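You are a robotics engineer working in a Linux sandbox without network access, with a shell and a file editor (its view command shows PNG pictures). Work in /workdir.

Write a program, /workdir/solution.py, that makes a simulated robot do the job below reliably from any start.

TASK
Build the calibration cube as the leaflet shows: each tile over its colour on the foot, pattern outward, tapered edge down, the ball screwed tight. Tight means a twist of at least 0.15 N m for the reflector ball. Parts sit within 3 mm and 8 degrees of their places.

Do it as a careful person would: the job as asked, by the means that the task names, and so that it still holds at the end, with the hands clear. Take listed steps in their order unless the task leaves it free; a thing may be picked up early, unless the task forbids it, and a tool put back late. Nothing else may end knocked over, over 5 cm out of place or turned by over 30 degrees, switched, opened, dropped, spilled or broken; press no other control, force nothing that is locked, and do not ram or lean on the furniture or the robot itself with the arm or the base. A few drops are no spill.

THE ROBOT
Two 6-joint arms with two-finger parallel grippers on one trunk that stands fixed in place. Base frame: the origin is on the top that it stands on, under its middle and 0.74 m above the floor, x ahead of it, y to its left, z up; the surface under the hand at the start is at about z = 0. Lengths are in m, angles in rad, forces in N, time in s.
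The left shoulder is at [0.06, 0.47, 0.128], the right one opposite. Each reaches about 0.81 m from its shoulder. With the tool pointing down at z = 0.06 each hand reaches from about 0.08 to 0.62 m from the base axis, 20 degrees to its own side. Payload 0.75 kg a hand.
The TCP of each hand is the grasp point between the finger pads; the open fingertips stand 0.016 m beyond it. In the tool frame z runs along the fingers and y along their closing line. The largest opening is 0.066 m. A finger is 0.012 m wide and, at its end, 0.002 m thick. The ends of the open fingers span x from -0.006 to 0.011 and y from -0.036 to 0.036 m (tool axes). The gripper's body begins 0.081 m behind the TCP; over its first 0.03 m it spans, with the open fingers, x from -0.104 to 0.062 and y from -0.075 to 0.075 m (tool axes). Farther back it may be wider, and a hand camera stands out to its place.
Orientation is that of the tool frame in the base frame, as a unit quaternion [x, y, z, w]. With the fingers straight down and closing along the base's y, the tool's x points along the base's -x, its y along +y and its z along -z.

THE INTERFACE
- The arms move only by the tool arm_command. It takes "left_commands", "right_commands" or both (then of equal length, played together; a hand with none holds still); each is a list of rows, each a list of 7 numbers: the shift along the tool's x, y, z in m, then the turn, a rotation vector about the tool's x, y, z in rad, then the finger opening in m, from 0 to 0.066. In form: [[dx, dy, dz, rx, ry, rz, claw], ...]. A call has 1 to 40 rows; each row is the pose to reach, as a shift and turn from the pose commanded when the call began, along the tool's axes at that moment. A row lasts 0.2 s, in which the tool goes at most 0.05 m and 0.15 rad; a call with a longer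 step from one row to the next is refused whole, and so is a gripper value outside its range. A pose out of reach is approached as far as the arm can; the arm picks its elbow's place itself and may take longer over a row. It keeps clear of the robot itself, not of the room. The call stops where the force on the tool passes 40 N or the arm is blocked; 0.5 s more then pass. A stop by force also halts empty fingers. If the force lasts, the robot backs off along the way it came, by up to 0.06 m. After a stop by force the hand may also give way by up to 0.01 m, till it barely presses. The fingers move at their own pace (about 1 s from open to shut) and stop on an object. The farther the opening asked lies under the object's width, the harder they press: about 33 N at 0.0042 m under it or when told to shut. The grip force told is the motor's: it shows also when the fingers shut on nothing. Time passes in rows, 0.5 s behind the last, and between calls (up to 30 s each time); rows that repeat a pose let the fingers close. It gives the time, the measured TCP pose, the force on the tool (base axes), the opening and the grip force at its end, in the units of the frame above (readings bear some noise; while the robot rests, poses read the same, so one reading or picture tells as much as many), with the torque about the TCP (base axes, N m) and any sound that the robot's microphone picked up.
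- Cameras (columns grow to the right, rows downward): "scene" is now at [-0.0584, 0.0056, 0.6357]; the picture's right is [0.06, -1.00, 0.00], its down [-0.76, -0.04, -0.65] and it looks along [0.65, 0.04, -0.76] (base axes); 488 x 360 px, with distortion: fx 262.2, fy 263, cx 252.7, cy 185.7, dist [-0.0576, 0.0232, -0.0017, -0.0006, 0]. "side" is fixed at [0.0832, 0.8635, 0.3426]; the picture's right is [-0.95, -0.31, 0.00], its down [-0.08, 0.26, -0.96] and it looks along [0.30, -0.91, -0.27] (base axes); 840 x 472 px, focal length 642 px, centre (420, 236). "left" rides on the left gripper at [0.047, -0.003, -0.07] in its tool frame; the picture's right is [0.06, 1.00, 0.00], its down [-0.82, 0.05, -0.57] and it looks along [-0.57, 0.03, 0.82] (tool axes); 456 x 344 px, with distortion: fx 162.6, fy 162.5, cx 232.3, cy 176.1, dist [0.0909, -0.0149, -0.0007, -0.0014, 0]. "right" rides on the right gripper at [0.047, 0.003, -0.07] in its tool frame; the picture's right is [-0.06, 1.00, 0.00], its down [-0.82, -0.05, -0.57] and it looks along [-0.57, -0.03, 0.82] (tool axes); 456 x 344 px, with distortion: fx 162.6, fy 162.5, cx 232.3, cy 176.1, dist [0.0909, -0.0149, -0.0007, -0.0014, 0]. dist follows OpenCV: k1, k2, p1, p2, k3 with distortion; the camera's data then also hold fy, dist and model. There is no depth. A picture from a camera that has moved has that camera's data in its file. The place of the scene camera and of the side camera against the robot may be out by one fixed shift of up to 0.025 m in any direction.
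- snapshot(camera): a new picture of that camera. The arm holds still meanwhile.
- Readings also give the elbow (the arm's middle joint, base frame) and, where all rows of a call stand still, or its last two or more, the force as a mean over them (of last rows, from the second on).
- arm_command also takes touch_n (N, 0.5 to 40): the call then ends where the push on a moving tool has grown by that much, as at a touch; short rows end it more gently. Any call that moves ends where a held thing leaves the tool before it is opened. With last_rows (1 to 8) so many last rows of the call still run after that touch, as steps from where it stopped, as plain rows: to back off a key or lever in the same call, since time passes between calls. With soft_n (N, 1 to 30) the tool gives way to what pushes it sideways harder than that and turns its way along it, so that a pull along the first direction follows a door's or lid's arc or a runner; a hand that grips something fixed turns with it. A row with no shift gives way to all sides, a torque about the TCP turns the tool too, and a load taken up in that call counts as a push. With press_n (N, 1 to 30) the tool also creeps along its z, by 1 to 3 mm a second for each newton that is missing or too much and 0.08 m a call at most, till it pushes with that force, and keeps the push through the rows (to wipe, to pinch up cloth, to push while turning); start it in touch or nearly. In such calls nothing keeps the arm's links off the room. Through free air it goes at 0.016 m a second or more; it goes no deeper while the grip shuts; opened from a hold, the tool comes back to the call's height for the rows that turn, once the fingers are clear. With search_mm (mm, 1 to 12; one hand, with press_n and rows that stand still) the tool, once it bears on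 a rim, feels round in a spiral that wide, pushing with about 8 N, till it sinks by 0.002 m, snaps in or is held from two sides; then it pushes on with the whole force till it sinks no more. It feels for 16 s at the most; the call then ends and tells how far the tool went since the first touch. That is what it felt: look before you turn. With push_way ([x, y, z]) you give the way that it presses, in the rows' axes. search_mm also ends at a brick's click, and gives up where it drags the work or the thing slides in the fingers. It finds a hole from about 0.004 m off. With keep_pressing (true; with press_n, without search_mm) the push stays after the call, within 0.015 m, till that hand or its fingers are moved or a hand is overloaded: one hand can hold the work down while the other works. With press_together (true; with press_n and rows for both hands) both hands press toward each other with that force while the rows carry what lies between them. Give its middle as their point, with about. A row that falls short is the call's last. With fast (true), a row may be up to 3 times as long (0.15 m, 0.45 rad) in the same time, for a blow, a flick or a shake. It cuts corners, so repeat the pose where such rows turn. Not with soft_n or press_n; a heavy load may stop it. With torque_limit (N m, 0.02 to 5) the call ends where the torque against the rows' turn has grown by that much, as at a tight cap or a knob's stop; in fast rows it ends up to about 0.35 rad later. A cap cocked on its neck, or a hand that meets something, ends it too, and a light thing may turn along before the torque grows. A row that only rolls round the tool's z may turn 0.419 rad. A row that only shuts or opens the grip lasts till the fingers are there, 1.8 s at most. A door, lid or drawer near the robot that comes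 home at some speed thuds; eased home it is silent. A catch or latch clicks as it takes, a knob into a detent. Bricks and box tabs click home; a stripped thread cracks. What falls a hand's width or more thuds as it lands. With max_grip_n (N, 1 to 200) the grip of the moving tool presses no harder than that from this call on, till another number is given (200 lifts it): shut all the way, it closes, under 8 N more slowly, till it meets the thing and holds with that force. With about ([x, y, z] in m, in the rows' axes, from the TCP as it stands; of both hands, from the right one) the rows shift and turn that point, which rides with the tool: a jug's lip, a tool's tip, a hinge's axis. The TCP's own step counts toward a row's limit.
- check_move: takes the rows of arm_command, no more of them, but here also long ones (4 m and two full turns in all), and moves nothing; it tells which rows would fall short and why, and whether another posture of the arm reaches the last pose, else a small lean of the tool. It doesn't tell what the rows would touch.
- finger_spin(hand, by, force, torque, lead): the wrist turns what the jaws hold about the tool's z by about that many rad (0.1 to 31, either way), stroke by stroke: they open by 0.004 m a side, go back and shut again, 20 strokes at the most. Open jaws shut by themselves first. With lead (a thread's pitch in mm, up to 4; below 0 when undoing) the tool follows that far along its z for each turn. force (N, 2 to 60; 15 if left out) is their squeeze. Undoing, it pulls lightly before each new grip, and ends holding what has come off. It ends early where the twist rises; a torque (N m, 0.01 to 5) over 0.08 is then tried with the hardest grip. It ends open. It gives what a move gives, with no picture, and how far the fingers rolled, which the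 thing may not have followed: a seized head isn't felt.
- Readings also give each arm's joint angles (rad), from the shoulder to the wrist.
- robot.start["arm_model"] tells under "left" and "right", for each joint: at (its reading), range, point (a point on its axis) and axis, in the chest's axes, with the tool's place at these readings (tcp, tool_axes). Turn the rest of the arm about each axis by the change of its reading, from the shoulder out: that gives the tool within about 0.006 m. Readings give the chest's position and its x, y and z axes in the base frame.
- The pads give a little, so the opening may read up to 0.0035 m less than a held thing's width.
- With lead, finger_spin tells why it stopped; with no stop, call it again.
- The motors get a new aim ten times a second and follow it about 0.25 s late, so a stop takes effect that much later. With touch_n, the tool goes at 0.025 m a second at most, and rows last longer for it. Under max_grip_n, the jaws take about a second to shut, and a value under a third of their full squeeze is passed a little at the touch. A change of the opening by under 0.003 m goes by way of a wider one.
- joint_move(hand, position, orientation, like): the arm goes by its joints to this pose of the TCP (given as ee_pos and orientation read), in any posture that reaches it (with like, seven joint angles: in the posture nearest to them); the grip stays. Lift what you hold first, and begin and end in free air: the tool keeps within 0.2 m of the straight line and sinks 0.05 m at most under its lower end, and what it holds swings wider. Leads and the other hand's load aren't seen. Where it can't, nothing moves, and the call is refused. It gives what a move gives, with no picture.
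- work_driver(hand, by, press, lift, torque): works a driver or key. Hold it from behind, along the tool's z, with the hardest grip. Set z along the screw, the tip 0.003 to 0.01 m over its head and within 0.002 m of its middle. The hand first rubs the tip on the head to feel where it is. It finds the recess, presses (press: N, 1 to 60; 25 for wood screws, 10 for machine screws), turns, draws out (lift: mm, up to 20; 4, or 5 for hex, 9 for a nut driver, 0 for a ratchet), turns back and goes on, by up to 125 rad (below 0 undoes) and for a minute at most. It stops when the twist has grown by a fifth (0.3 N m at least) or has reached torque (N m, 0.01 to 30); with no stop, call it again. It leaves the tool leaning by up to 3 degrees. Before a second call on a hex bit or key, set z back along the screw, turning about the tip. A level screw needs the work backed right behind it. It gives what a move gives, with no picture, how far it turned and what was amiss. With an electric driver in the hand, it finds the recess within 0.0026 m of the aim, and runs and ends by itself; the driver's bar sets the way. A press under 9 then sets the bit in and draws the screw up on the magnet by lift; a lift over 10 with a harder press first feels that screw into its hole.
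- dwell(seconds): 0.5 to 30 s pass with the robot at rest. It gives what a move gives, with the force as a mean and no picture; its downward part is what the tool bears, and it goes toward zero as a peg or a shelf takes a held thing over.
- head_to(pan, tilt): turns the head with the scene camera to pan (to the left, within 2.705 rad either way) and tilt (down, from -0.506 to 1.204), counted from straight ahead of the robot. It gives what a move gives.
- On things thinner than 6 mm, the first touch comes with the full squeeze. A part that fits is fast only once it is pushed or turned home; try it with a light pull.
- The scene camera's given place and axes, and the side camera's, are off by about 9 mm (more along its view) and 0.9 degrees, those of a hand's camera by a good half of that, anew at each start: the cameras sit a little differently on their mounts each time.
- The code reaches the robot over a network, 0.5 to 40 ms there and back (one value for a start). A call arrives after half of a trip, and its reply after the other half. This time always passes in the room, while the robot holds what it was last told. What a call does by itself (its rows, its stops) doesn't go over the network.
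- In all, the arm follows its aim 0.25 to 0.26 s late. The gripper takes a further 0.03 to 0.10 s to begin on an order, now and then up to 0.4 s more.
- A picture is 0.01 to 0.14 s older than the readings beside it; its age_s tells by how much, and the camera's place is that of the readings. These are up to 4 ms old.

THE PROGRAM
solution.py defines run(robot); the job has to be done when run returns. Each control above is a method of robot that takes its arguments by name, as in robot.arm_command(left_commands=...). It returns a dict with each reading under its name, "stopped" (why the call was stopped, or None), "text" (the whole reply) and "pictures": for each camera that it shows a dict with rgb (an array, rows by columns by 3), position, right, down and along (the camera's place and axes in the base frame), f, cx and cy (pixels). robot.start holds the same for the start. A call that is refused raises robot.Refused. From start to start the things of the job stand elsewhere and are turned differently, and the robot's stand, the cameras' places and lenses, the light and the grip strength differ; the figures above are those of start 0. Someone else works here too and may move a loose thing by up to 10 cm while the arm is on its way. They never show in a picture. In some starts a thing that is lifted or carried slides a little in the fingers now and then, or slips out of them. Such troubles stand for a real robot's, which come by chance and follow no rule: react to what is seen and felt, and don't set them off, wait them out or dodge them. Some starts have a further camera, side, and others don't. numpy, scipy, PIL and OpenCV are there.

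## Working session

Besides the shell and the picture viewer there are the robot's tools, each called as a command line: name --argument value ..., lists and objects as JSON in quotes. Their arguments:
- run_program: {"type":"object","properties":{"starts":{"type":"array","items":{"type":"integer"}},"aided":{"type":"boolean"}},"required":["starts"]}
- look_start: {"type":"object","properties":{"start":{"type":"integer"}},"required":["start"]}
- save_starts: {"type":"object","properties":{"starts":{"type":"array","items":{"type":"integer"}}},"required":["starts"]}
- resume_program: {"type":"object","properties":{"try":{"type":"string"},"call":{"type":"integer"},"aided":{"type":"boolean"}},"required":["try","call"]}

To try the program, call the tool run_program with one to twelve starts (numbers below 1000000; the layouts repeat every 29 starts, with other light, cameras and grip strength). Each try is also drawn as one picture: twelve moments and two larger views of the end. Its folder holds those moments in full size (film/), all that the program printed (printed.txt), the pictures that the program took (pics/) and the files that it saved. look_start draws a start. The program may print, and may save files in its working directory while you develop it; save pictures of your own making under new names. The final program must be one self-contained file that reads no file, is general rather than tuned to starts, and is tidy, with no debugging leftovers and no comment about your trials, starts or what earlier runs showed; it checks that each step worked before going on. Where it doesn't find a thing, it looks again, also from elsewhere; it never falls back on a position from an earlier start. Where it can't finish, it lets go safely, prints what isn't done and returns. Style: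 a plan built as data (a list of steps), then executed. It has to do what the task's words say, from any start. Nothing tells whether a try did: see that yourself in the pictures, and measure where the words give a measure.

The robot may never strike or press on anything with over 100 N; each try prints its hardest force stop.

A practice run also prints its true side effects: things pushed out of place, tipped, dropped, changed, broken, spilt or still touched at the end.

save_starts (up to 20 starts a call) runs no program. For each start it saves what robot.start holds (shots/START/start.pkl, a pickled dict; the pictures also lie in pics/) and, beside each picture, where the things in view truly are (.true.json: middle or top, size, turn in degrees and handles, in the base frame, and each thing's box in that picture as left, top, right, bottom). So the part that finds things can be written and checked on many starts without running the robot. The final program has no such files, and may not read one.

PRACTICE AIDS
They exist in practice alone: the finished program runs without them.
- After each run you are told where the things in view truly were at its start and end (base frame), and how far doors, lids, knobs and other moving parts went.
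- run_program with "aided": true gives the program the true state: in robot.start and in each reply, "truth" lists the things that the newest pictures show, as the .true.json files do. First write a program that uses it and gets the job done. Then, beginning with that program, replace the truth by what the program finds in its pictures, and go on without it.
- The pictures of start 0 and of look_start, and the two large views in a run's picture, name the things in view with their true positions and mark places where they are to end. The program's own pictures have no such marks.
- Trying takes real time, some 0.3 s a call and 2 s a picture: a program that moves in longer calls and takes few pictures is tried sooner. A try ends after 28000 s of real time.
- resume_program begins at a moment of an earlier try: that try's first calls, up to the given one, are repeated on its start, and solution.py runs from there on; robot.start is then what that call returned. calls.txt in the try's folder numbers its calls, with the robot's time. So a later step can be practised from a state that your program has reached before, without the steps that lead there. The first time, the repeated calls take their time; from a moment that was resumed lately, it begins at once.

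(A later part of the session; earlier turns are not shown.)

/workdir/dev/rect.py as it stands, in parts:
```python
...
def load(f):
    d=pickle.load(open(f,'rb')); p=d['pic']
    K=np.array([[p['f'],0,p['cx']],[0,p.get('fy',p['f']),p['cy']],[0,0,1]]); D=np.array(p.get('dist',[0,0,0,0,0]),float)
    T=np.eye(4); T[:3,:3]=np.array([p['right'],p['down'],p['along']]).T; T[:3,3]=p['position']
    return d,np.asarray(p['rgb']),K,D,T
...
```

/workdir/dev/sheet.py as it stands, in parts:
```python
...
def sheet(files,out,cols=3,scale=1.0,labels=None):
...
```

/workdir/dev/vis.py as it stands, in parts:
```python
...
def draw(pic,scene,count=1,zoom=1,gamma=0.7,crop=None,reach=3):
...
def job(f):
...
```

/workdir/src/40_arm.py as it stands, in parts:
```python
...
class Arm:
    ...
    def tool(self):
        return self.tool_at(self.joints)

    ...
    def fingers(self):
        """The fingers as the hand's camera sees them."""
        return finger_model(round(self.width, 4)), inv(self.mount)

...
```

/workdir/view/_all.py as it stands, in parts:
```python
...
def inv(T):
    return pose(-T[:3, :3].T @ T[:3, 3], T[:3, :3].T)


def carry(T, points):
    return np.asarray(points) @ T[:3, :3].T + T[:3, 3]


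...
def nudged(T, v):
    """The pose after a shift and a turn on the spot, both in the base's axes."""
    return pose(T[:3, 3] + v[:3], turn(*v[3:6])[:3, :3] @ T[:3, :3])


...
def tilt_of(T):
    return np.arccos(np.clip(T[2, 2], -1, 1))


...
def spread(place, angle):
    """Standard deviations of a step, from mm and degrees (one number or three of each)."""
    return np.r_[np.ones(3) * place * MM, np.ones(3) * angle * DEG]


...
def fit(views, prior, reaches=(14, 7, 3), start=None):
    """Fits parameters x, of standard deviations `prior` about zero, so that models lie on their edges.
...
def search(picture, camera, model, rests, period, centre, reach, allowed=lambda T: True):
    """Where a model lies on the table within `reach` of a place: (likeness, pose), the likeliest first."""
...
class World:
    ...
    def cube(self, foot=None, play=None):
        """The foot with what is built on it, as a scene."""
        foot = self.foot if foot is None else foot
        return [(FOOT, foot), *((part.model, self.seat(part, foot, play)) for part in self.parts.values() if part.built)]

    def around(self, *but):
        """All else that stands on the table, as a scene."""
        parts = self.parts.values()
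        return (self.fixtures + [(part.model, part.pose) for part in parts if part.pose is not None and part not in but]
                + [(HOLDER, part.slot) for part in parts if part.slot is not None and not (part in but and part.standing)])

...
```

```bash
cd /workdir; awk '/===== 7/{f=1} f' runs/028_start16/log.txt | cut -c1-210 | head -110
```

```text
[ 341   837] ===== 7 set the ball on the rod
[ 341   837]   choose ball left  cost 0 [  -4.    0.   20. -180.    0.    0.] lean 0 slant 0
[ 342   840]   travel left [  60.   -5.  123.   -1.   61. -114.]
[ 343   840]      measure s123 ball 1 0.97 [-0.3  1.5  1.9 -0.6  0.7  1. ] mid [212.2 216.9  20.9] tilt 1
[ 345   844]      measure s124 ball 1 0.94 [-0.1 -0.1  0.5  0.   0.4  0. ] mid [212.2 216.8  21.4] tilt 1
[ 347   848]      measure s125 ball 1 0.95 [-0.1  0.1 -0.4 -0.   0.3 -0. ] mid [212.2 216.9  21. ] tilt 2
[ 348   852]   settle [ 0.2 -0.5  1.1  0.2 -0.  -0.1]
[ 349   853]   take ball F [0.1, -0.4, -0.2] Mz -0.02 w 19.8
[ 350   857]       TRUTH reflector ball [0.213, 0.217, 0.04] yaw -125.0 tilt 0
[ 351   859]       TRUTH reflector ball [0.211, 0.219, 0.069] yaw -125.0 tilt 1
[ 352   859]      measure s126 ball 27 0.91 [-0.4 -0.1 -0.2 -0.1  0.3  0. ] mid [209.  221.4  70.2] tilt 3
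[ 352   859]   check_hold True [  -3.8    0.    18.9 -180.     0.     0. ]
[ 353   861]       TRUTH reflector ball [0.217, 0.193, 0.223] yaw -127.0 tilt 0
[ 353   861]   DROP ball at [216.7 196.  225.1]
[ 354   862]       TRUTH reflector ball [0.223, 0.409, 0.023] yaw -134.0 tilt 27
[ 354   862]    !! arm_command None ['heard: thud']
[ 355   863]       TRUTH reflector ball [0.223, 0.399, 0.012] yaw -175.0 tilt 86
[ 355   863]   TROUBLE in travel the ball slipped out of the fingers
[ 355   863] recover
[ 358   869] ===== 7 set the ball on the rod
[ 361   876]      fit s127 54/54 [-2.1 -1.2  2.6  0.2  0.4  0.3]
[ 361   876]   find_foot [237.1  78.9   0.    0.    0.    0. ]
[ 361   876]   candidates ball [220.7 399.2  12.3]t85 [220.8 399.2  12.3]t85 [621.6 506.1  12.3]t85 [620.3 371.7  12.3]t85
[ 362   889]   travel left [   1.  -26.  139.   13.   73. -122.]
[ 363   889]   candidates ball [218.7 404.6  12.3]t85 [219.8 403.9  12.3]t85 [219.  403.9  12.3]t85 [219.5 403.9  12.3]t85
[ 363   889]      measure s128 ball 4 0.84 [-1.4 -0.8  0.8 -0.1  0.   5.9] mid [219.2 403.8  13.1] tilt 85
[ 363   889]   identify True
[ 363   889]   choose ball left  cost 4 [ -5.9   0.   22.    0.  140.   -0. ] lean 40 slant 45
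[ 364   893]   travel left [ 59.   6. 128. -22.  86. -22.]
[ 365   893]      measure s129 ball 1 0.84 [ 1.8 -3.9  0.8 -0.1  0.  -0.5] mid [220.8 399.8  14. ] tilt 85
[ 367   897]      measure s130 ball 1 0.85 [-0.4  0.5 -0.6 -0.7  0.   0. ] mid [220.4 400.4  13.6] tilt 84
[ 369   901]      measure s131 ball 1 0.86 [ 0.  -0.  -0.4 -0.3 -0.   0. ] mid [220.5 400.3  13.3] tilt 84
[ 370   905]   settle [ 0.2  0.4 -0.3 -0.3 -0.2  0. ]
[ 371   906]   take ball F [1.2, -1.0, 0.9] Mz 0.05 w 20.9
[ 372   910]       TRUTH reflector ball [0.223, 0.399, 0.037] yaw -175.0 tilt 85
[ 373   912]       TRUTH reflector ball [0.221, 0.402, 0.068] yaw -175.0 tilt 86
[ 374   912]      measure s132 ball 27 0.93 [-0.2  0.7  0.1 -0.2 -0.   0.2] mid [219.  403.9  68.7] tilt 84
[ 374   912]   check_hold True [ -6.3   0.   22.1   0.  139.8  -0. ]
[ 375   918]       TRUTH reflector ball [0.235, 0.085, 0.179] yaw -44.0 tilt 2
[ 375   918]   travel left [ 84.   8.  96. -42.  74.  95.]
[ 376   918]      fit s133 8/9 53/69 20/21 [ 1.   1.   1.5 -0.2  0.3  0.1] [-0.1 -0.  -0.   0.1 -0.1 -1. ] [ 0.5 -0.   0.3  0.1 -0.3 -0. ]
[ 376   918]      fit s133 10/11 56/71 22/22 [ 0.5  1.6  1.8 -0.3  0.7 -0.3] [-0.  -0.  -0.   0.  -0.  -1.5] [ 0.5 -0.   0.3  0.1 -1.6 -0. ]
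[ 376   918]      fit s133 45/199 37/56 15/37 [14.6 16.3 11.9  4.   2.  -2. ] [-0.1 -0.  -0.4  0.  -0.  -1.4] [ 0.8 -0.1  0.1  0.2 -0.7 -0.1]
[ 376   918]      fit s133 46/197 38/57 16/35 [17.1 15.3 11.7  3.3  1.1 -0.9] [-0.  -0.1 -0.7  0.1  0.1 -2.5] [ 0.6 -0.1  0.2  0.2 -0.7 -0.1]
[ 376   918] recover
[ 378   925]       TRUTH reflector ball [0.235, 0.084, 0.22] yaw -44.0 tilt 2
[ 378   925] ===== 7 set the ball on the rod
[ 379   925]      measure s134 ball 27 0
[ 379   925]   check_hold False [ -6.3   0.   22.1   0.  139.8  -0. ]
[ 380   936]       TRUTH reflector ball [0.254, 0.277, 0.079] yaw -149.0 tilt 2
[ 380   936]   travel left [  16.  -10.  141.   48.   59. -119.]
[ 381   940]       TRUTH reflector ball [0.255, 0.277, 0.026] yaw -149.0 tilt 1
[ 382   941]       TRUTH reflector ball [0.255, 0.275, 0.019] yaw -149.0 tilt 0
[ 384   949]   set_down
[ 384   949] recover
[ 386   953] ===== 7 set the ball on the rod
[ 387   955]   travel left [ 35.  -1.  99.  30.  81. -90.]
[ 388   955]      fit s135 186/186 2/36 64/64 [ 0.3 -0.3 -0.2 -0.2 -0.3  0. ] [-0.   0.   0.3 -0.1  0.2 -3. ] [-0.  -0.1  3.   0.   0.   0. ]
[ 388   955]      fit s135 186/186 3/27 64/64 [ 0.3 -0.3 -0.2 -0.2 -0.3  0. ] [-0.   0.   0.3 -0.1  0.2 -3. ] [ 0.2  0.3 -9.6 -0.1  0.  -0.2]
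[ 389   963]   travel left [ 97.   7.  89. -30.  88.  99.]
[ 390   963]      fit s136 194/194 1/36 40/40 [ 1.9  2.1  1.7 -0.3 -0.1  0.3] [-0.  -0.1  0.2  0.3 -0.  -2.2] [-0.  -0.1 -0.6  0.1 -0.   0. ]
[ 390   963]      fit s136 194/194 8/32 42/42 [ 2.2  2.3  1.9 -0.3 -0.3  0.3] [-0.  -0.1  0.2  0.2 -0.1 -2.2] [ 0.3 -0.9 -9.   0.2  0.2  0.3]
[ 390   963]      measure s136 ball 2 0
[ 390   963]   is_seated ball False
[ 393   969]      fit s137 54/54 [-1.9 -1.1  1.9  0.2  0.4  0.3]
[ 393   969]   find_foot [237.1  78.9   0.    0.    0.    0. ]
[ 393   969]   candidates ball [253.  275.4  19. ]t0 [253.  275.5  19. ]t0 [255.5 277.3  12.3]t85 [624.3 476.2  12.3]t85
[ 394   980]   travel left [ 38. -25. 138.   8.  53. -32.]
[ 395   980]   candidates ball [252.3 278.9  12.3]t85 [251.7 278.9  12.3]t85 [251.9 278.4  12.3]t85 [252.  278.9  12.3]t85
[ 395   980]      measure s138 ball 4 0.55 [ 1.1 -0.2  0.1 -0.  -0.  -1.8] mid [252.8 278.6  12.4] tilt 85
[ 395   980]      measure s138 ball 28 0.64 [ -0.1   6.3  -4.8 -22.8   2.  -10.4] mid [249.1 286.4  22.4] tilt 63
[ 395   980]   identify False
[ 396   986]   travel left [  32.   -3.  118.   12.   73. -128.]
[ 397   986]   candidates ball [248.7 280.2  12.3]t85 [248.2 280.   12.3]t85 [248.6 280.3  12.3]t85 [248.4 279.8  12.3]t85
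[ 397   986]      measure s139 ball 4 0.41 [ 1.5 -0.6  0.5 -0.1  0.1  0.5] mid [250.3 279.4  12.8] tilt 85
[ 397   986]      measure s139 ball 28 0.65 [  0.6   8.8  -4.9 -11.7  20.2  20.1] mid [255.4 285.4  22.6] tilt 62
[ 397   986]   identify False
[ 398   992]    !! arm_command stopped in row 21 (left hand): the force on the tool passed its limit at 40 N (the readings are from after the stop); the commanded pose is now the measured one []
[ 398   992]   TROUBLE in travel the left arm was stopped in row 21 (left hand): the force on the tool passed its limit at 40 N (the readings are from after the stop); the commanded pose is now the measured one
[ 398   992] recover
[ 400   996] ===== 7 set the ball on the rod
[ 403  1000]      fit s140 54/54 [-2.  -1.2  2.1  0.2  0.5  0.3]
[ 403  1000]   find_foot [237.1  78.9   0.    0.    0.    0. ]
[ 403  1000]   candidates ball [253.  274.1  19. ]t0 [253.  274.1  19. ]t0 [ 620.3 -524.1   12.3]t85 [621.6 372.2  12.3]t85
[ 404  1011]   travel left [ 38. -25. 138.   8.  52. -31.]
[ 405  1011]   candidates ball [252.3 278.3  12.3]t85 [251.7 278.9  12.3]t85 [252.3 277.6  12.3]t85 [252.  279.1  12.3]t85
[ 405  1011]      measure s141 ball 4 0.46 [-0.9  1.1  1.5 -0.1 -0.   2. ] mid [252.  279.7  13.8] tilt 85
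[ 405  1011]      measure s141 ball 28 0.55 [ -1.4   8.3  -3.  -23.4   1.6  -9.7] mid [248.1 288.   24.4] tilt 63
[ 405  1011]   identify False
[ 406  1017]   travel left [  32.   -3.  118.   12.   73. -128.]
[ 407  1017]   candidates ball [248.8 280.   12.3]t85 [248.2 280.   12.3]t85 [248.4 279.8  12.3]t85 [248.6 278.9  12.3]t85
[ 407  1017]      measure s142 ball 4 0.38 [ 2.9 -3.4  1.3  0.  -0.  -7.7] mid [250.4 278.7  13.6] tilt 85
[ 407  1017]      measure s142 ball 28 0.61 [ 3.9  3.6 -2.3 14.1 17.5  0.7] mid [253.7 282.8  19.7] tilt 80
[ 407  1017]   identify False
[ 409  1026]    !! arm_command stopped in row 11 (right hand): the force on the tool passed its limit at 48 N (the readings are from after the stop); the commanded pose is now the measured one []
[ 409  1026]   TROUBLE in travel the right arm was stopped in row 11 (right hand): the force on the tool passed its limit at 48 N (the readings are from after the stop); the commanded pose is now the measured o
[ 409  1026] recover
[ 411  1031] ===== 7 set the ball on the rod
[ 414  1034]      fit s143 54/54 [-1.7 -1.   1.5  0.2  0.5  0.3]
[ 414  1034]   find_foot [237.1  78.9   0.    0.    0.    0. ]
[ 414  1034]   candidates ball [253.  275.4  19. ]t0 [253.  275.5  19. ]t0 [ 620.3 -524.1   12.3]t85 [255.5 277.3  12.3]t85
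[ 415  1047]   travel left [ 38. -25. 138.   8.  53. -32.]
[ 416  1047]   candidates ball [252.7 278.   12.3]t85 [252.7 277.5  12.3]t85 [251.6 278.1  12.3]t85 [252.4 277.4  12.3]t85
[ 416  1047]      measure s144 ball 4 0.45 [-0.   0.8  1.5 -0.1 -0.  -1.2] mid [252.3 278.6  13.8] tilt 85
[ 416  1047]      measure s144 ball 28 0.56 [-0.8 -3.8  0.8 23.6  0.6  2.4] mid [252.6 275.3  13.7] tilt 108
[ 416  1047]   identify False
[ 417  1052]   travel left [  32.   -3.  118.   12.   73. -128.]
[ 418  1052]   candidates ball [248.2 279.4  12.3]t85 [248.8 280.   12.3]t85 [248.2 280.   12.3]t85 [248.4 279.8  12.3]t85
[ 418  1052]      measure s145 ball 4 0.46 [ 1.7 -0.2  0.5 -0.1  0.1  0.8] mid [250.1 279.   12.8] tilt 85
[ 418  1052]      measure s145 ball 28 0.5 [ 3.6  0.8 -3.6 -0.2  0.3 -1.3] mid [251.5 280.6  16.8] tilt 85
```

```bash
cd /workdir; awk '/===== 1/{f=1} f' runs/028_start18/log.txt | cut -c1-210 | head -80
```

```text
[  20    66] ===== 1 put the frame on the foot
[  20    66]   choose frame right  cost 1 [-25.    0.   42.1   0.  160.   -0. ] lean 20 slant 20
[  21    91]   travel right [ 67.  31.  71.   6.  59. -16.]
[  22    91]      measure s009 frame 1 1.0 [-1.5 -0.8  0.9  0.1 -0.1  1.1] mid [265.4 105.9  28.9] tilt 0
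[  23    95]       TRUTH cube frame [0.341, 0.124, 0.028] yaw 86.0 tilt 0
[  24    95]      measure s010 frame 1 0
[  24    95]   TROUBLE in take the frame is no longer before the fingers
[  24    95] recover
[  26   100] ===== 1 put the frame on the foot
[  29   105]      fit s011 63/63 [-0.3 -0.4 -0.  -0.1  0.5 -0.2]
[  29   105]   find_foot [283.6 -69.6   0.    0.    0.    0. ]
[  29   105]   candidates frame [336.  125.5  28. ]t0 [336.  125.5  28. ]t0 [335.6 123.2  29.3]t90 [335.6 123.3  29.3]t90
[  30   133]   travel left [ 44.   7. 105.  11.  56. -33.]
[  31   133]   candidates frame [335.1 126.5  28. ]t0 [334.8 126.7  28. ]t0 [334.8 128.6  28. ]t0 [335.1 128.6  28. ]t0
[  31   133]      measure s012 frame 4 1.0 [ 0.6 -0.1 -0.4 -0.1 -0.  -0.3] mid [335.7 126.5  27.6] tilt 0
[  31   133]   identify True
[  31   133]   choose frame left  cost 1 [  0.   25.   42.1 116.4 116.4 -20.5] lean 20 slant 20
[  32   137]   travel left [ 37.   7. 107.  23.  57. -65.]
[  33   137]      measure s013 frame 1 0.99 [-0.2 -0.2 -0.2 -0.   0.3 -0.1] mid [335.6 126.2  27.4] tilt 0
[  35   141]      measure s014 frame 1 1.0 [ 0.5  0.2  0.2 -0.2 -0.3  0.1] mid [336.  126.5  27.6] tilt 0
[  37   146]      measure s015 frame 1 0.98 [-0.3  0.1 -0.3  0.2 -0.  -0. ] mid [335.7 126.6  27.3] tilt 0
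[  38   150]   settle [ 0.9 -1.1  1.1  0.2  0.1 -0.2]
[  39   151]   take frame F [-1.2, 1.9, 0.3] Mz 0.03 w 58.0
[  40   155]       TRUTH cube frame [0.337, 0.125, 0.047] yaw 86.0 tilt 1
[  41   156]       TRUTH cube frame [0.334, 0.127, 0.071] yaw 86.0 tilt 2
[  42   156]      measure s016 frame 27 1.0 [ 0.2 -0.5 -0.1  0.  -0.2  0.4] mid [329.4 129.6  70.5] tilt 2
[  42   156]   check_hold True [  0.   25.4  40.8 116.4 116.4 -20.5]
[  43   159]       TRUTH cube frame [0.314, -0.018, 0.201] yaw 89.0 tilt 1
[  43   159]   DROP frame at [309.1 -13.8 200.3]
[  44   160]       TRUTH cube frame [0.298, 0.044, 0.03] yaw 138.0 tilt 90
[  44   160]       TRUTH reflector ball [0.296, 0.099, 0.019] yaw -176.0 tilt 0
[  44   160]    !! arm_command None ['heard: thud']
[  45   162]   TROUBLE in travel the frame slipped out of the fingers
[  45   162] recover
[  48   168] ===== 1 put the frame on the foot
[  51   173]      fit s017 63/63 [-0.4 -0.4  0.2 -0.2  0.5 -0.1]
[  51   173]   find_foot [283.6 -69.6   0.    0.    0.    0. ]
[  51   173]   candidates frame [-166.2  -58.6   28. ]t180 [-166.2  -58.6   28. ]t180 [-168.3 -362.    28. ]t180 [-168.3 -362.    28. ]t180
[  51   173]   TROUBLE in travel the right arm has no free way
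[  51   173] recover
[  52   194] ===== 1 put the frame on the foot
[  54   195]      fit s018 63/63 [-0.4 -0.4  0.2 -0.2  0.4 -0.1]
[  54   195]   find_foot [283.6 -69.6   0.    0.    0.    0. ]
[  54   195]   candidates frame [-166.2  -62.8   28. ]t180 [-166.2  -62.8   28. ]t180 [-166.2  -62.8   28. ]t180 [-168.3 -347.4   28. ]t180
[  54   195]   TROUBLE in travel the right arm has no free way
[  54   195] recover
[  55   214] ===== 1 put the frame on the foot
[  57   215]      fit s019 63/63 [-0.4 -0.4  0.2 -0.2  0.4 -0.1]
[  57   215]   find_foot [283.6 -69.6   0.    0.    0.    0. ]
[  57   215]   candidates frame [-166.2  -48.1   28. ]t180 [-166.2  -48.1   28. ]t180 [-168.3 -355.7   28. ]t180 [-168.3 -355.7   28. ]t180
[  57   215]   TROUBLE in travel the right arm has no free way
[  57   215] recover
[  58   235] ===== 1 put the frame on the foot
[  60   236]      fit s020 63/63 [-0.4 -0.3  0.1 -0.1  0.4 -0.1]
[  60   236]   find_foot [283.6 -69.6   0.    0.    0.    0. ]
[  60   236]   candidates frame [-166.2  -60.7   28. ]t180 [-166.2  -60.7   28. ]t180 [264.9  39.8  28. ]t180 [-168.3 -272.    28. ]t180
[  60   236]   TROUBLE in travel the right arm has no free way
[  60   236] recover
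[  61   256] END cpu 140.680760263
```

```bash
cd /workdir; ls runs/028_start16/film | head -20; sed -n '398,400p;409,410p' runs/028_start16/calls.txt | cut -c1-300; python3 dev/sheet.py view/a.png 3 0.6 runs/028_start16/o133.jpg runs/028_start16/s134.jpg runs/028_start16/s138.jpg runs/028_start16/s139.jpg runs/028_start16/s137.jpg runs/028_start18/s017.jpg; cat dev/sheet.py
```

```text
00_0s.png
01_43s.png
02_100s.png
03_130s.png
04_203s.png
05_289s.png
06_391s.png
07_546s.png
08_734s.png
09_857s.png
10_969s.png
11_1069s.png
398 991.8 s arm_command
399 993.3 s dwell
400 996.2 s arm_command
409 1026.2 s arm_command
410 1027.8 s dwell
import sys,cv2,numpy as np
def sheet(files,out,cols=3,scale=1.0,labels=None):
    ims=[cv2.imread(f) if isinstance(f,str) else f for f in files]
    ims=[cv2.resize(i,None,fx=scale,fy=scale,interpolation=cv2.INTER_CUBIC if scale>1 else cv2.INTER_AREA) for i in ims]
    h=max(i.shape[0] for i in ims); w=max(i.shape[1] for i in ims)
    rows=(len(ims)+cols-1)//cols
    S=np.zeros((rows*h,cols*w,3),np.uint8)
    for k,i in enumerate(ims):
        r,c=divmod(k,cols); S[r*h:r*h+i.shape[0],c*w:c*w+i.shape[1]]=i
        lab=labels[k] if labels else (files[k][-24:] if isinstance(files[k],str) else str(k))
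        cv2.putText(S,lab,(c*w+3,r*h+12),cv2.FONT_HERSHEY_SIMPLEX,0.4,(0,255,255),1)
    cv2.imwrite(out,S)
if __name__=='__main__':
    sheet(sys.argv[4:],sys.argv[1],int(sys.argv[2]),float(sys.argv[3]))
```

View /workdir/view/a.png

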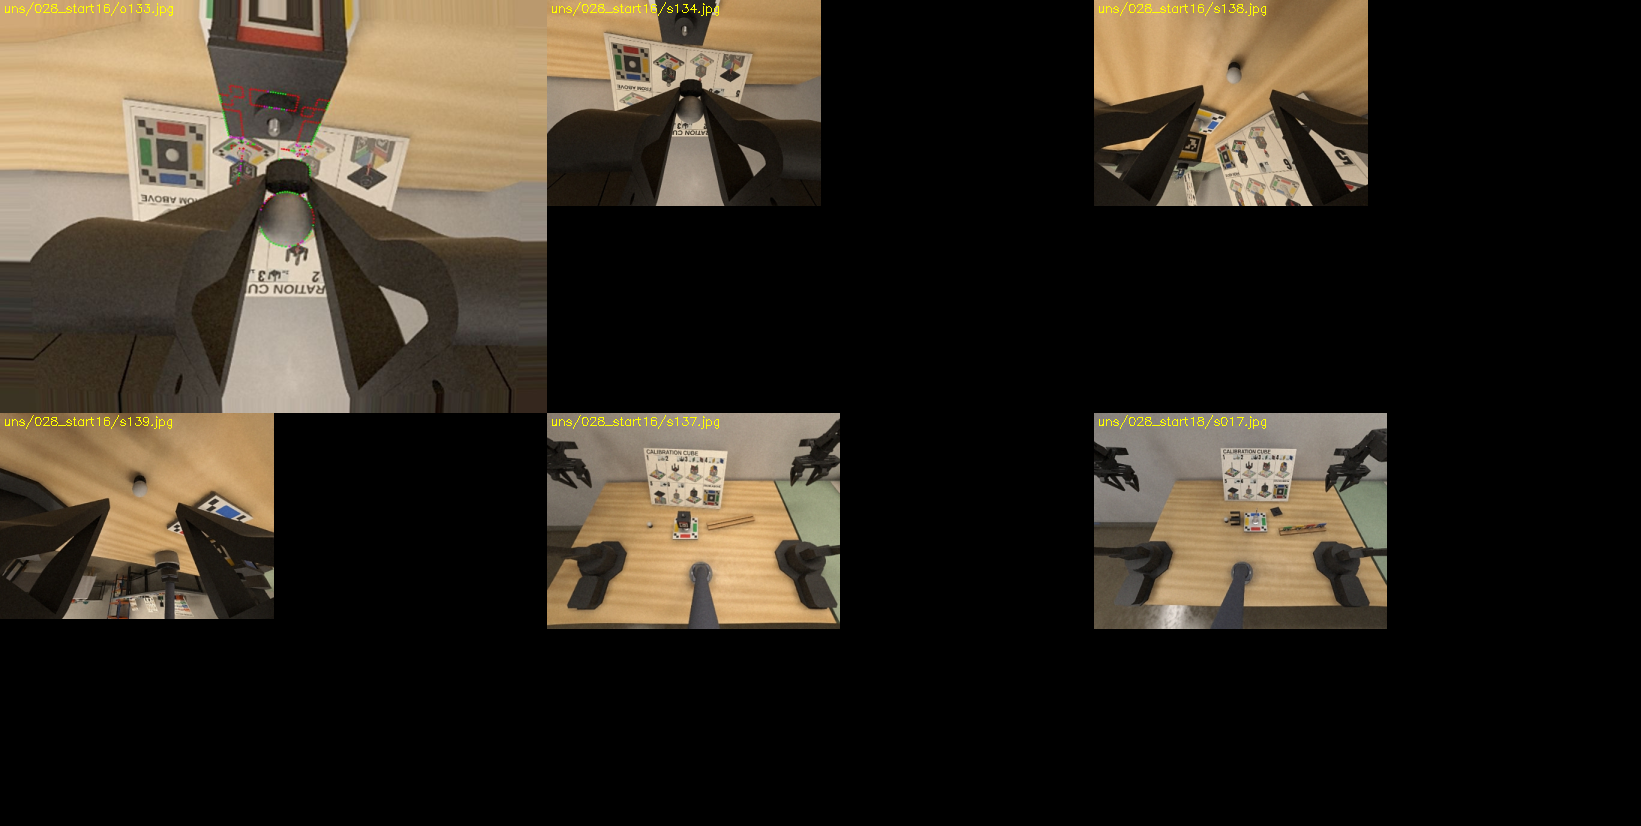

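```bash
cd /workdir; awk '/===== 2/{f=1} /===== 5/{f=0} f' runs/028_start17/log.txt | grep -v " fit " | cut -c1-190 | head -150
```

```text
[  52   142] ===== 2 slide the green tile in
[  52   142]   choose green tile right  cost 0 [  -4.    0.   44. -180.    0.    0.] lean 0 slant 0
[  53   144]   travel right [ 49.   1. 110.  -2.  72.  63.]
[  54   144]      measure s021 green tile 1 0.93 [ 2.2 -1.6  1.5 -0.1 -0.4  0.7] mid [ 284.7 -211.5   33.7] tilt 0
[  54   144]   way_round [0. 0. 0. 0. 0. 0.]
[  54   144]      measure s021 green tile 1 0.93 [ 0.2 -0.   0.3 -0.  -0.3  0. ] mid [ 284.8 -211.5   34. ] tilt 1
[  56   148]      measure s022 green tile 1 0.94 [0.4 0.4 0.1 0.  0.3 0.4] mid [ 285.3 -211.1   34.1] tilt 0
[  58   152]      measure s023 green tile 1 0.96 [-0.3  0.1  0.3  0.2  0.5 -0.1] mid [ 285.2 -211.    34.4] tilt 0
[  59   156]   settle [-0.2 -0.1  0.3  0.2  0.  -0.1]
[  60   158]   take green tile F [0.1, -0.3, 0.1] Mz -0.01 w 42.4
[  61   162]       TRUTH green marker tile [0.275, -0.216, 0.052] yaw -100.0 tilt 1
[  62   163]       TRUTH green marker tile [0.274, -0.218, 0.079] yaw -100.0 tilt 1
[  63   163]      measure s024 green tile 27 0.99 [ 0.3 -0.   0.3 -0.1 -0.3 -0.1] mid [ 282.4 -214.1   82.5] tilt 1
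[  63   163]   check_hold True [ -4.2   0.   43.7 180.   -0.    0. ]
[  64   166]       TRUTH green marker tile [0.305, -0.168, 0.2] yaw -57.0 tilt 0
[  64   166]   DROP green tile at [ 313.5 -163.6  203.1]
[  65   167]       TRUTH green marker tile [0.305, -0.168, 0.027] yaw -57.0 tilt 2
[  65   167]    !! arm_command None ['heard: thud']
[  66   168]       TRUTH green marker tile [0.302, -0.167, 0.013] yaw -35.0 tilt 61
[  66   168]   TROUBLE in travel the green tile slipped out of the fingers
[  66   168] recover
[  69   174] ===== 2 slide the green tile in
[  72   178]   find_foot [343.9 -69.6   0.    0.    0.   -4. ]
[  72   178]   candidates green tile [ 314.3 -166.5    2. ]t90 [ 315.2 -167.8    2. ]t90 [ 291.  -156.    32.1]t0 [ 291.  -156.2   32.1]t0
[  73   195]   travel right [ 52.  -3. 118.  -6.  53.  14.]
[  74   195]   candidates green tile [ 298.8 -176.9   32.1]t0 [ 298.8 -176.9   32.1]t0 [ 298.9 -178.2   32.1]t0 [ 313.9 -158.7    2. ]t90
[  74   195]      measure s026 green tile 4 0.51 [ 1.4 -0.2  0.4  0.1  0.2  4.2] mid [ 300.3 -177.1   32.5] tilt 0
[  74   195]   way_round [0. 0. 0. 0. 0. 0.]
[  74   195]      measure s026 green tile 1 0.51 [-0.3 -0.1  0.3  0.2  0.4  0.5] mid [ 300.2 -177.3   32.9] tilt 1
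[  74   195]      measure s026 green tile 28 0.79 [  40.2    7.8  -17.6 -101.1    2.9   89.9] mid [ 317.2 -154.8   -2.5] tilt 87
[  74   195]   way_round [0. 0. 0. 0. 0. 0.]
[  74   195]      measure s026 green tile 1 0.79 [ 0.2  0.1 -0.3 -0.1 -0.1 -0. ] mid [ 317.4 -154.6   -2.9] tilt 88
[  74   195]   identify True
[  74   195]   TROUBLE in choose no hand can take the green tile from where it lies
[  74   195] recover
[  76   202] ===== 2 slide the green tile in
[  79   205]   find_foot [343.9 -69.6   0.    0.    0.   -4. ]
[  79   205]   candidates green tile [ 314.3 -166.5    2. ]t90 [ 315.2 -167.8    2. ]t90 [ 291.  -156.    32.1]t0 [ 291.  -156.2   32.1]t0
[  80   221]   travel right [ 52.  -3. 118.  -6.  53.  14.]
[  81   221]   candidates green tile [ 298.8 -176.9   32.1]t0 [ 298.8 -176.9   32.1]t0 [ 298.9 -178.2   32.1]t0 [ 314.  -159.6    2. ]t90
[  81   221]      measure s028 green tile 4 0.48 [ 2.1 -1.3  1.2 -0.1  0.1  6. ] mid [ 301.  -178.2   33.3] tilt 0
[  81   221]   way_round [0. 0. 0. 0. 0. 0.]
[  81   221]      measure s028 green tile 1 0.5 [-0.4 -0.2  0.5  0.1  0.3  0.4] mid [ 300.7 -178.5   33.9] tilt 0
[  81   221]      measure s028 green tile 28 0.79 [  40.8    6.4  -17.1 -100.8    4.9   91.2] mid [ 317.8 -156.    -1.7] tilt 87
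[  81   221]   way_round [0. 0. 0. 0. 0. 0.]
[  81   221]      measure s028 green tile 1 0.79 [ 0.2  0.1 -0.3 -0.  -0.1 -0. ] mid [ 318.  -155.8   -2.1] tilt 87
[  81   221]   identify True
[  81   221]   TROUBLE in choose no hand can take the green tile from where it lies
[  81   221] recover
[  83   227] ===== 2 slide the green tile in
[  86   231]   find_foot [343.9 -69.6   0.    0.    0.   -4. ]
[  86   231]   candidates green tile [ 314.3 -166.5    2. ]t90 [ 315.2 -167.8    2. ]t90 [ 291.  -156.    32.1]t0 [ 291.  -156.2   32.1]t0
[  87   246]   travel right [ 52.  -3. 118.  -6.  53.  14.]
[  88   246]   candidates green tile [ 298.9 -177.    32.1]t0 [ 298.9 -178.1   32.1]t0 [ 298.8 -176.9   32.1]t0 [ 313.9 -158.7    2. ]t90
[  88   246]      measure s030 green tile 4 0.53 [ 1.  -0.2  0.9 -0.   0.2  0.8] mid [ 299.9 -177.2   33. ] tilt 0
[  88   246]   way_round [0. 0. 0. 0. 0. 0.]
[  88   246]      measure s030 green tile 1 0.56 [-0.5 -0.2  0.6  0.2  0.4  0.4] mid [ 299.7 -177.5   33.6] tilt 1
[  88   246]      measure s030 green tile 28 0.79 [  39.2    7.7  -16.4 -100.4   -0.4   86.9] mid [ 316.2 -154.9   -1.4] tilt 88
[  88   246]   way_round [0. 0. 0. 0. 0. 0.]
[  88   246]      measure s030 green tile 1 0.79 [ 0.2  0.1 -0.3 -0.  -0.1 -0. ] mid [ 316.4 -154.8   -1.7] tilt 88
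[  88   246]   identify True
[  88   246]   TROUBLE in choose no hand can take the green tile from where it lies
[  88   246] recover
[  91   255] ===== 3 slide the red tile in
[  91   255]   choose red tile right  cost 0 [  -4.    0.   44. -180.    0.    0.] lean 0 slant 0
[  92   257]   travel right [ 33. -18. 130.  -2.  71.  46.]
[  93   257]      measure s031 red tile 1 0.95 [ 1.4  0.2  1.3  0.1 -0.3  0.5] mid [ 261.4 -340.4   33.5] tilt 0
[  93   257]   way_round [0. 0. 0. 0. 0. 0.]
[  93   257]      measure s031 red tile 1 0.95 [ 0.1  0.   0.2  0.  -0.2  0. ] mid [ 261.4 -340.4   33.6] tilt 0
[  95   261]      measure s032 red tile 1 0.95 [ 0.1 -0.5  1.2  0.3  0.5 -0. ] mid [ 261.7 -341.    34.9] tilt 0
[  97   265]      measure s033 red tile 1 0.96 [ 0.2 -0.  -0.2 -0.2  0.  -0.1] mid [ 261.9 -340.9   34.7] tilt 0
[  98   269]   settle [-0.1 -0.1 -0.2 -0.1  0.1 -0.3]
[  99   270]   take red tile F [-0.9, 0.0, 0.4] Mz -0.01 w 42.4
[ 100   274]       TRUTH red marker tile [0.25, -0.346, 0.053] yaw -101.0 tilt 1
[ 101   275]       TRUTH red marker tile [0.247, -0.348, 0.083] yaw -101.0 tilt 1
[ 102   275]      measure s034 red tile 27 1.0 [ 0.1 -0.2  0.3 -0.3 -0.4 -0.5] mid [ 257.2 -343.5   87.4] tilt 1
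[ 102   275]   check_hold True [ -4.1   0.   44.2 180.   -0.    0.1]
[ 103   278]       TRUTH red marker tile [0.31, -0.221, 0.214] yaw -96.0 tilt 1
[ 103   278]   DROP red tile at [ 318.1 -216.7  217.8]
[ 104   279]       TRUTH red marker tile [0.287, -0.219, 0.022] yaw -97.0 tilt 80
[ 104   279]    !! arm_command None ['heard: thud']
[ 105   280]       TRUTH red marker tile [0.287, -0.219, 0.02] yaw -97.0 tilt 90
[ 105   280]   TROUBLE in travel the red tile slipped out of the fingers
[ 105   280] recover
[ 108   286] ===== 3 slide the red tile in
[ 111   289]   find_foot [343.9 -69.6   0.    0.    0.   -4. ]
[ 111   289]   candidates red tile [ 304.4 -223.     2. ]t90 [ 305.2 -223.1    2. ]t90 [ 304.4 -222.6    2. ]t90 [ 305.2 -222.7    2. ]t90
[ 112   304]   travel right [ 46. -12. 128.  -2.  52.   3.]
[ 113   304]   candidates red tile [ 305.4 -203.9    2. ]t90 [ 305.4 -203.7    2. ]t90 [ 303.5 -203.9    2. ]t90 [ 303.5 -204.1    2. ]t90
[ 113   304]      measure s036 red tile 4 0.78 [ 2.2 -4.4 -0.  -0.  -0.   0.9] mid [ 307.6 -208.     1.9] tilt 90
[ 113   304]   way_round [0. 0. 0. 0. 0. 0.]
[ 113   304]      measure s036 red tile 1 0.74 [-0.1 -0.2  0.   0.1 -0.1  0.1] mid [ 307.6 -208.1    2. ] tilt 90
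[ 113   304]      measure s036 red tile 28 0.91 [ -8.4 -11.1  10.7   0.7   0.7   1.1] mid [ 297.  -214.6   20.4] tilt 91
[ 113   304]   way_round [0. 0. 0. 0. 0. 0.]
[ 113   304]      measure s036 red tile 1 0.91 [-0.1 -0.1  0.2  0.1 -0.   0. ] mid [ 297.  -214.7   20.5] tilt 91
[ 113   304]   identify True
[ 113   304]   choose red tile right passing cost 5.7 [-13.8  -7.9  25.   61.5  80.2  80.2] lean 90 slant 16
[ 114   312]   travel right [ 38.  -7. 125.  13.  56. 129.]
[ 115   312]      measure s037 red tile 1 0.75 [ 1.1  0.8  1.8 -0.5 -0.6 -0.6] mid [ 298.1 -214.1   22.6] tilt 90
[ 115   312]   way_round [0. 0. 0. 0. 0. 0.]
[ 115   312]      measure s037 red tile 1 0.75 [-0.   0.   0.1 -0.1 -0.   0. ] mid [ 298.1 -214.1   22.7] tilt 90
[ 117   316]      measure s038 red tile 1 0.74 [ 0.1 -0.5  0.1 -0.2 -0.  -0.1] mid [ 298.1 -214.6   22.8] tilt 90
[ 119   320]      measure s039 red tile 1 0.79 [ 0.2 -0.5 -0.5 -0.4 -0.1 -0. ] mid [ 298.4 -215.1   22.4] tilt 90
[ 120   324]   settle [-0.3  0.5 -0.7  0.1  0.2  0.2]
[ 122   330]       TRUTH red marker tile [0.285, -0.217, 0.02] yaw -97.0 tilt 90
[ 122   330]       TRUTH green marker tile [0.306, -0.166, 0.013] yaw -28.0 tilt 62
[ 122   330]   take red tile F [-2.7, -1.2, 7.1] Mz 0.01 w 48.9
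[ 123   334]       TRUTH red marker tile [0.284, -0.219, 0.04] yaw -97.0 tilt 89
[ 124   335]       TRUTH red marker tile [0.282, -0.221, 0.068] yaw -97.0 tilt 88
[ 125   335]      measure s040 red tile 27 0.89 [-0.3  0.4  0.3 -0.6  1.4 -0.2] mid [ 292.8 -217.1   70. ] tilt 92
[ 125   335]   check_hold True [-14.2  -7.4  25.   61.4  80.3  80.3]
[ 125   335]   best_meeting [306.2 148.1 175.4 -30.4   6.   75.8]  cost 4 [   5.9   -0.    46.  -169.1    0.    61.6] lean 40
[ 126   341]       TRUTH red marker tile [0.291, 0.153, 0.187] yaw -7.0 tilt 149
[ 126   341]   travel right [61. 31. 71. 57. 34. 11.]
[ 127   341]      measure s041 red tile 27 0.92 [-0.  -0.  -0.4 -0.6 -0.3 -0.6] mid [298.7 156.9 189.9] tilt 30
[ 127   341]   check_hold True [-14.2  -7.4  25.   61.4  80.3  80.3]
[ 128   346]   travel left [  14.  -19.  131.   72.   68. -125.]
[ 129   346]      measure s042 red tile 9 0.82 [-4.4  4.6  3.  -0.8 -0.4  0.5] mid [294.  161.6 193.3] tilt 30
[ 129   346]   way_round [0. 0. 0. 0. 0. 0.]
[ 129   346]      measure s042 red tile 1 0.82 [ 0.   0.1  0.  -0.   0.   0. ] mid [294.  161.7 193.4] tilt 30
[ 131   350]      measure s043 red tile 1 0.82 [-0.2  1.2 -0.5  0.3  0.3  0.3] mid [293.8 162.8 193. ] tilt 30
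[ 133   354]      measure s044 red tile 1 0.76 [ 0.1  0.5  0.1 -0.  -0.2 -0.1] mid [293.9 163.3 193.1] tilt 30
[ 134   358]   settle [-0.6  0.4 -0.6 -0.2  0.1 -0.2]
[ 135   360]   take red tile F [-3.0, 0.3, 0.4] Mz 0.1 w 42.4
[ 138   366]   hand_over left
[ 140   378]       TRUTH red marker tile [0.314, -0.075, 0.169] yaw 89.0 tilt 179
[ 140   378]   travel left [ 77.  47.  30. -38.  91.  73.]
[ 142   383]       TRUTH red marker tile [0.318, -0.073, 0.151] yaw 90.0 tilt 179
[ 143   383]   bring 75.0  seen [ 4.7 -1.8 67.   0.8 -0.8  0.4] F [1.3, -3.6, -0.2] Mz -0.06 w 42.4
[ 144   387]       TRUTH red marker tile [0.313, -0.073, 0.141] yaw 90.0 tilt 179
[ 145   387]   bring 55.0  seen [ 0.8 -1.1 58.7  0.9 -0.8  0.7] F [1.6, -4.7, 2.3] Mz -0.01 w 42.4
[ 146   392]       TRUTH red marker tile [0.312, -0.071, 0.132] yaw 89.0 tilt 179
[ 147   392]   bring 55.0  seen [-1.6  0.2 48.  -0.5  1.6  0.1] F [0.5, -0.9, -1.4] Mz -0.02 w 42.4
[ 148   396]       TRUTH red marker tile [0.313, -0.071, 0.142] yaw 89.0 tilt 179
[ 149   396]   bring 55.0  seen [ 1.5 -0.1 57.5 -0.3 -1.6  0.5] F [1.3, -5.8, 0.3] Mz 0.03 w 42.4
[ 150   401]       TRUTH red marker tile [0.311, -0.071, 0.131] yaw 89.0 tilt 180
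[ 151   401]   bring 46.0 guided seen [-1.8  0.4 46.9  0.2  1.8  0.1] F [-1.2, -0.3, -0.6] Mz 0.02 w 42.4
[ 152   405]       TRUTH red marker tile [0.313, -0.07, 0.119] yaw 89.0 tilt 179
[ 153   405]   bring 39.9 guided seen [ 0.7  1.  34.6  1.1 -0.7  0.7] F [-0.8, 0.6, -2.1] Mz -0.09 w 42.4
[ 154   409]       TRUTH red marker tile [0.312, -0.07, 0.107] yaw 88.0 tilt 180
[ 155   409]   bring 27.6 guided seen [-0.4  0.5 22.2  0.2  0.2  0.4] F [2.2, -6.3, -0.3] Mz -0.02 w 42.4
[ 156   410]       TRUTH red marker tile [0.313, -0.072, 0.091] yaw 88.0 tilt 180
[ 159   418]   travel left [ 78.  14.  79. -22.  67.  52.]
[ 160   418]   standing_out 0.0
[ 160   418]   is_seated red tile True
[ 160   418] ===== 4 slide the yellow tile in
[ 160   418]   choose yellow tile right  cost 0.2 [  1.5  -0.   45.3   0.  170.   -0. ] lean 10 slant 10
[ 162   430]   travel right [  36.   -3.  116.    5.   78. -134.]
[ 163   430]      measure s054 yellow tile 1 0.8 [ 2.1  2.4 -0.3 -0.3  0.   0.8] mid [ 276.1 -273.5   31.9] tilt 0
[ 163   430]   way_round [0. 0. 0. 0. 0. 0.]
```

```bash
cd /workdir; R=runs/028_start17; python3 dev/sheet.py view/a.png 3 0.6 $R/o026.jpg $R/o036.jpg $R/o040.jpg $R/o042.jpg $R/o044.jpg $R/o053.jpg; ls $R/o05[0-6].jpg
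```

```text
runs/028_start17/o050.jpg
runs/028_start17/o051.jpg
runs/028_start17/o052.jpg
runs/028_start17/o053.jpg
runs/028_start17/o054.jpg
runs/028_start17/o055.jpg
runs/028_start17/o056.jpg
```

View /workdir/view/a.png

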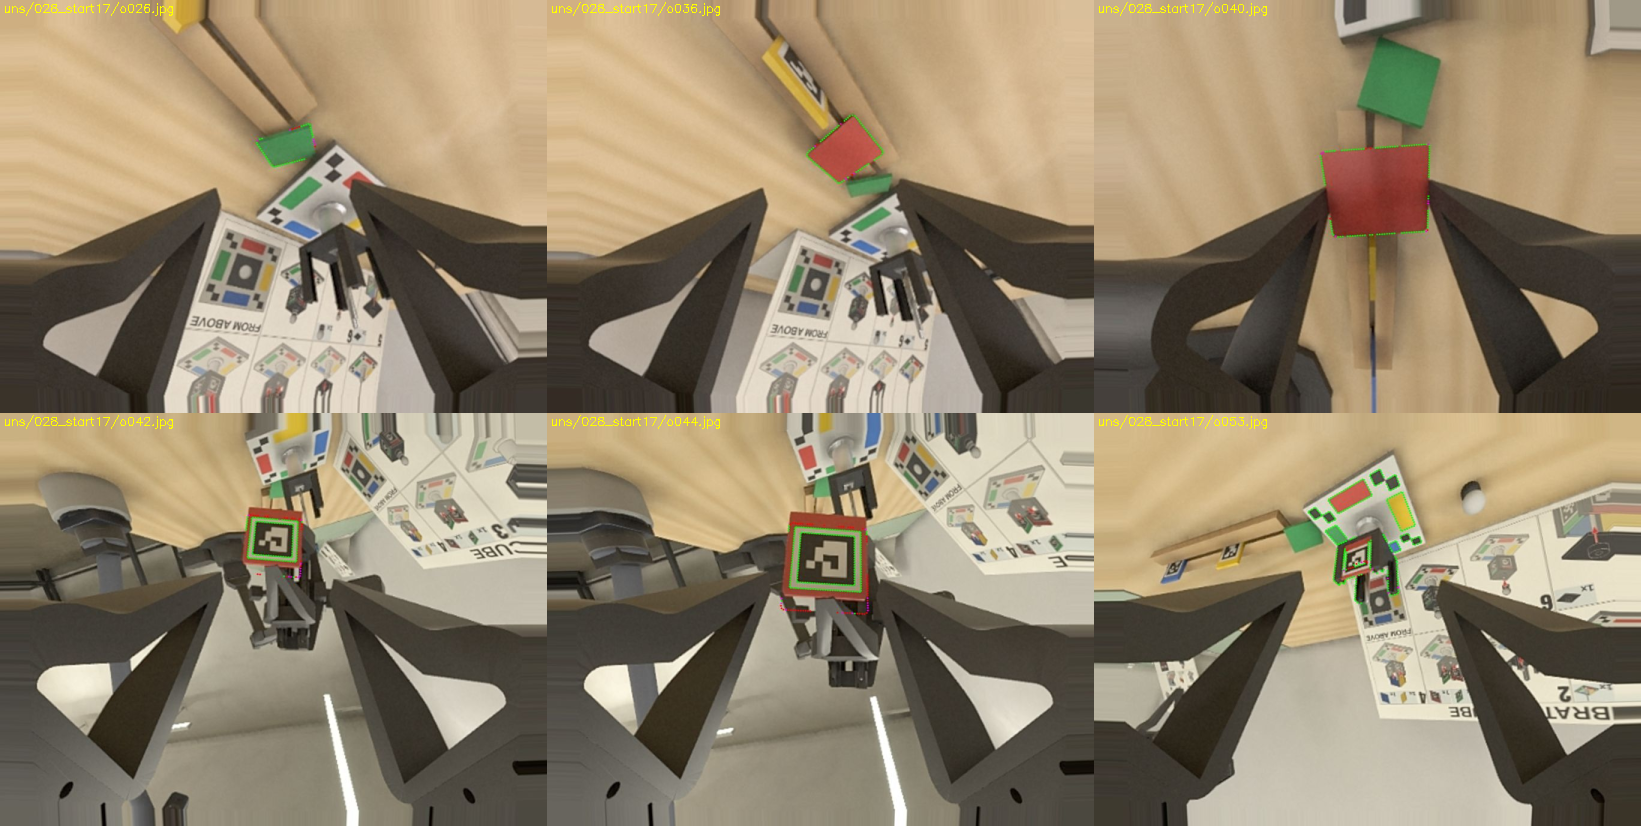

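```bash
cd /workdir; cat > dev/t_a.py <<'E'
exec(open('/workdir/dev/vis.py').read())
J=job('runs/028_start16/s138.pkl'); ball=J.parts['ball']; a=J.arm
for rest in ball.rests:
    f=search(J.pic,a.camera,ball.model,[rest],ball.period if tilt_of(rest)<.5 else 2*np.pi,(0.253,0.2754),0.04); print([(round(l,2),carry(T,ball.middle)) for l,T in f])
J=job('runs/028_start16/s134.pkl'); ball=J.parts['ball']; a=J.arm
view=inv(a.camera); others=[a.fingers(),*((m,view@p) for m,p in J.cube()+J.around(ball))]
r=fit(lambda x:[(J.pic,[(ball.model,view@nudged(a.tool@a.hold,x)),*others],1)],spread(2,.5)); print(r.agreeing,r.expected)
im=draw(J.pic,[(ball.model,view@nudged(a.tool@a.hold,r.x)),*others],1,2,crop=(380,200,580,450)); cv2.imwrite('view/b.png',im)
# table outline
ims=[]
for s in range(0,40,3):
    st=pickle.load(open(f'shots/{s}/start.pkl','rb')); ims.append(np.asarray(st['pictures']['scene']['rgb'])[...,::-1])
sheet(ims,'view/a.png',4,0.8)
E
python3 dev/t_a.py
```

```text
[(0.87, array([0.251, 0.282, 0.019])), (0.87, array([0.251, 0.282, 0.019])), (0.87, array([0.251, 0.281, 0.019])), (0.87, array([0.25 , 0.282, 0.019])), (0.87, array([0.25 , 0.282, 0.019]))]
[(0.9, array([0.252, 0.279, 0.012])), (0.9, array([0.252, 0.279, 0.012])), (0.9, array([0.252, 0.278, 0.012])), (0.9, array([0.252, 0.279, 0.012])), (0.9, array([0.252, 0.279, 0.012]))]
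[9] [16]
```

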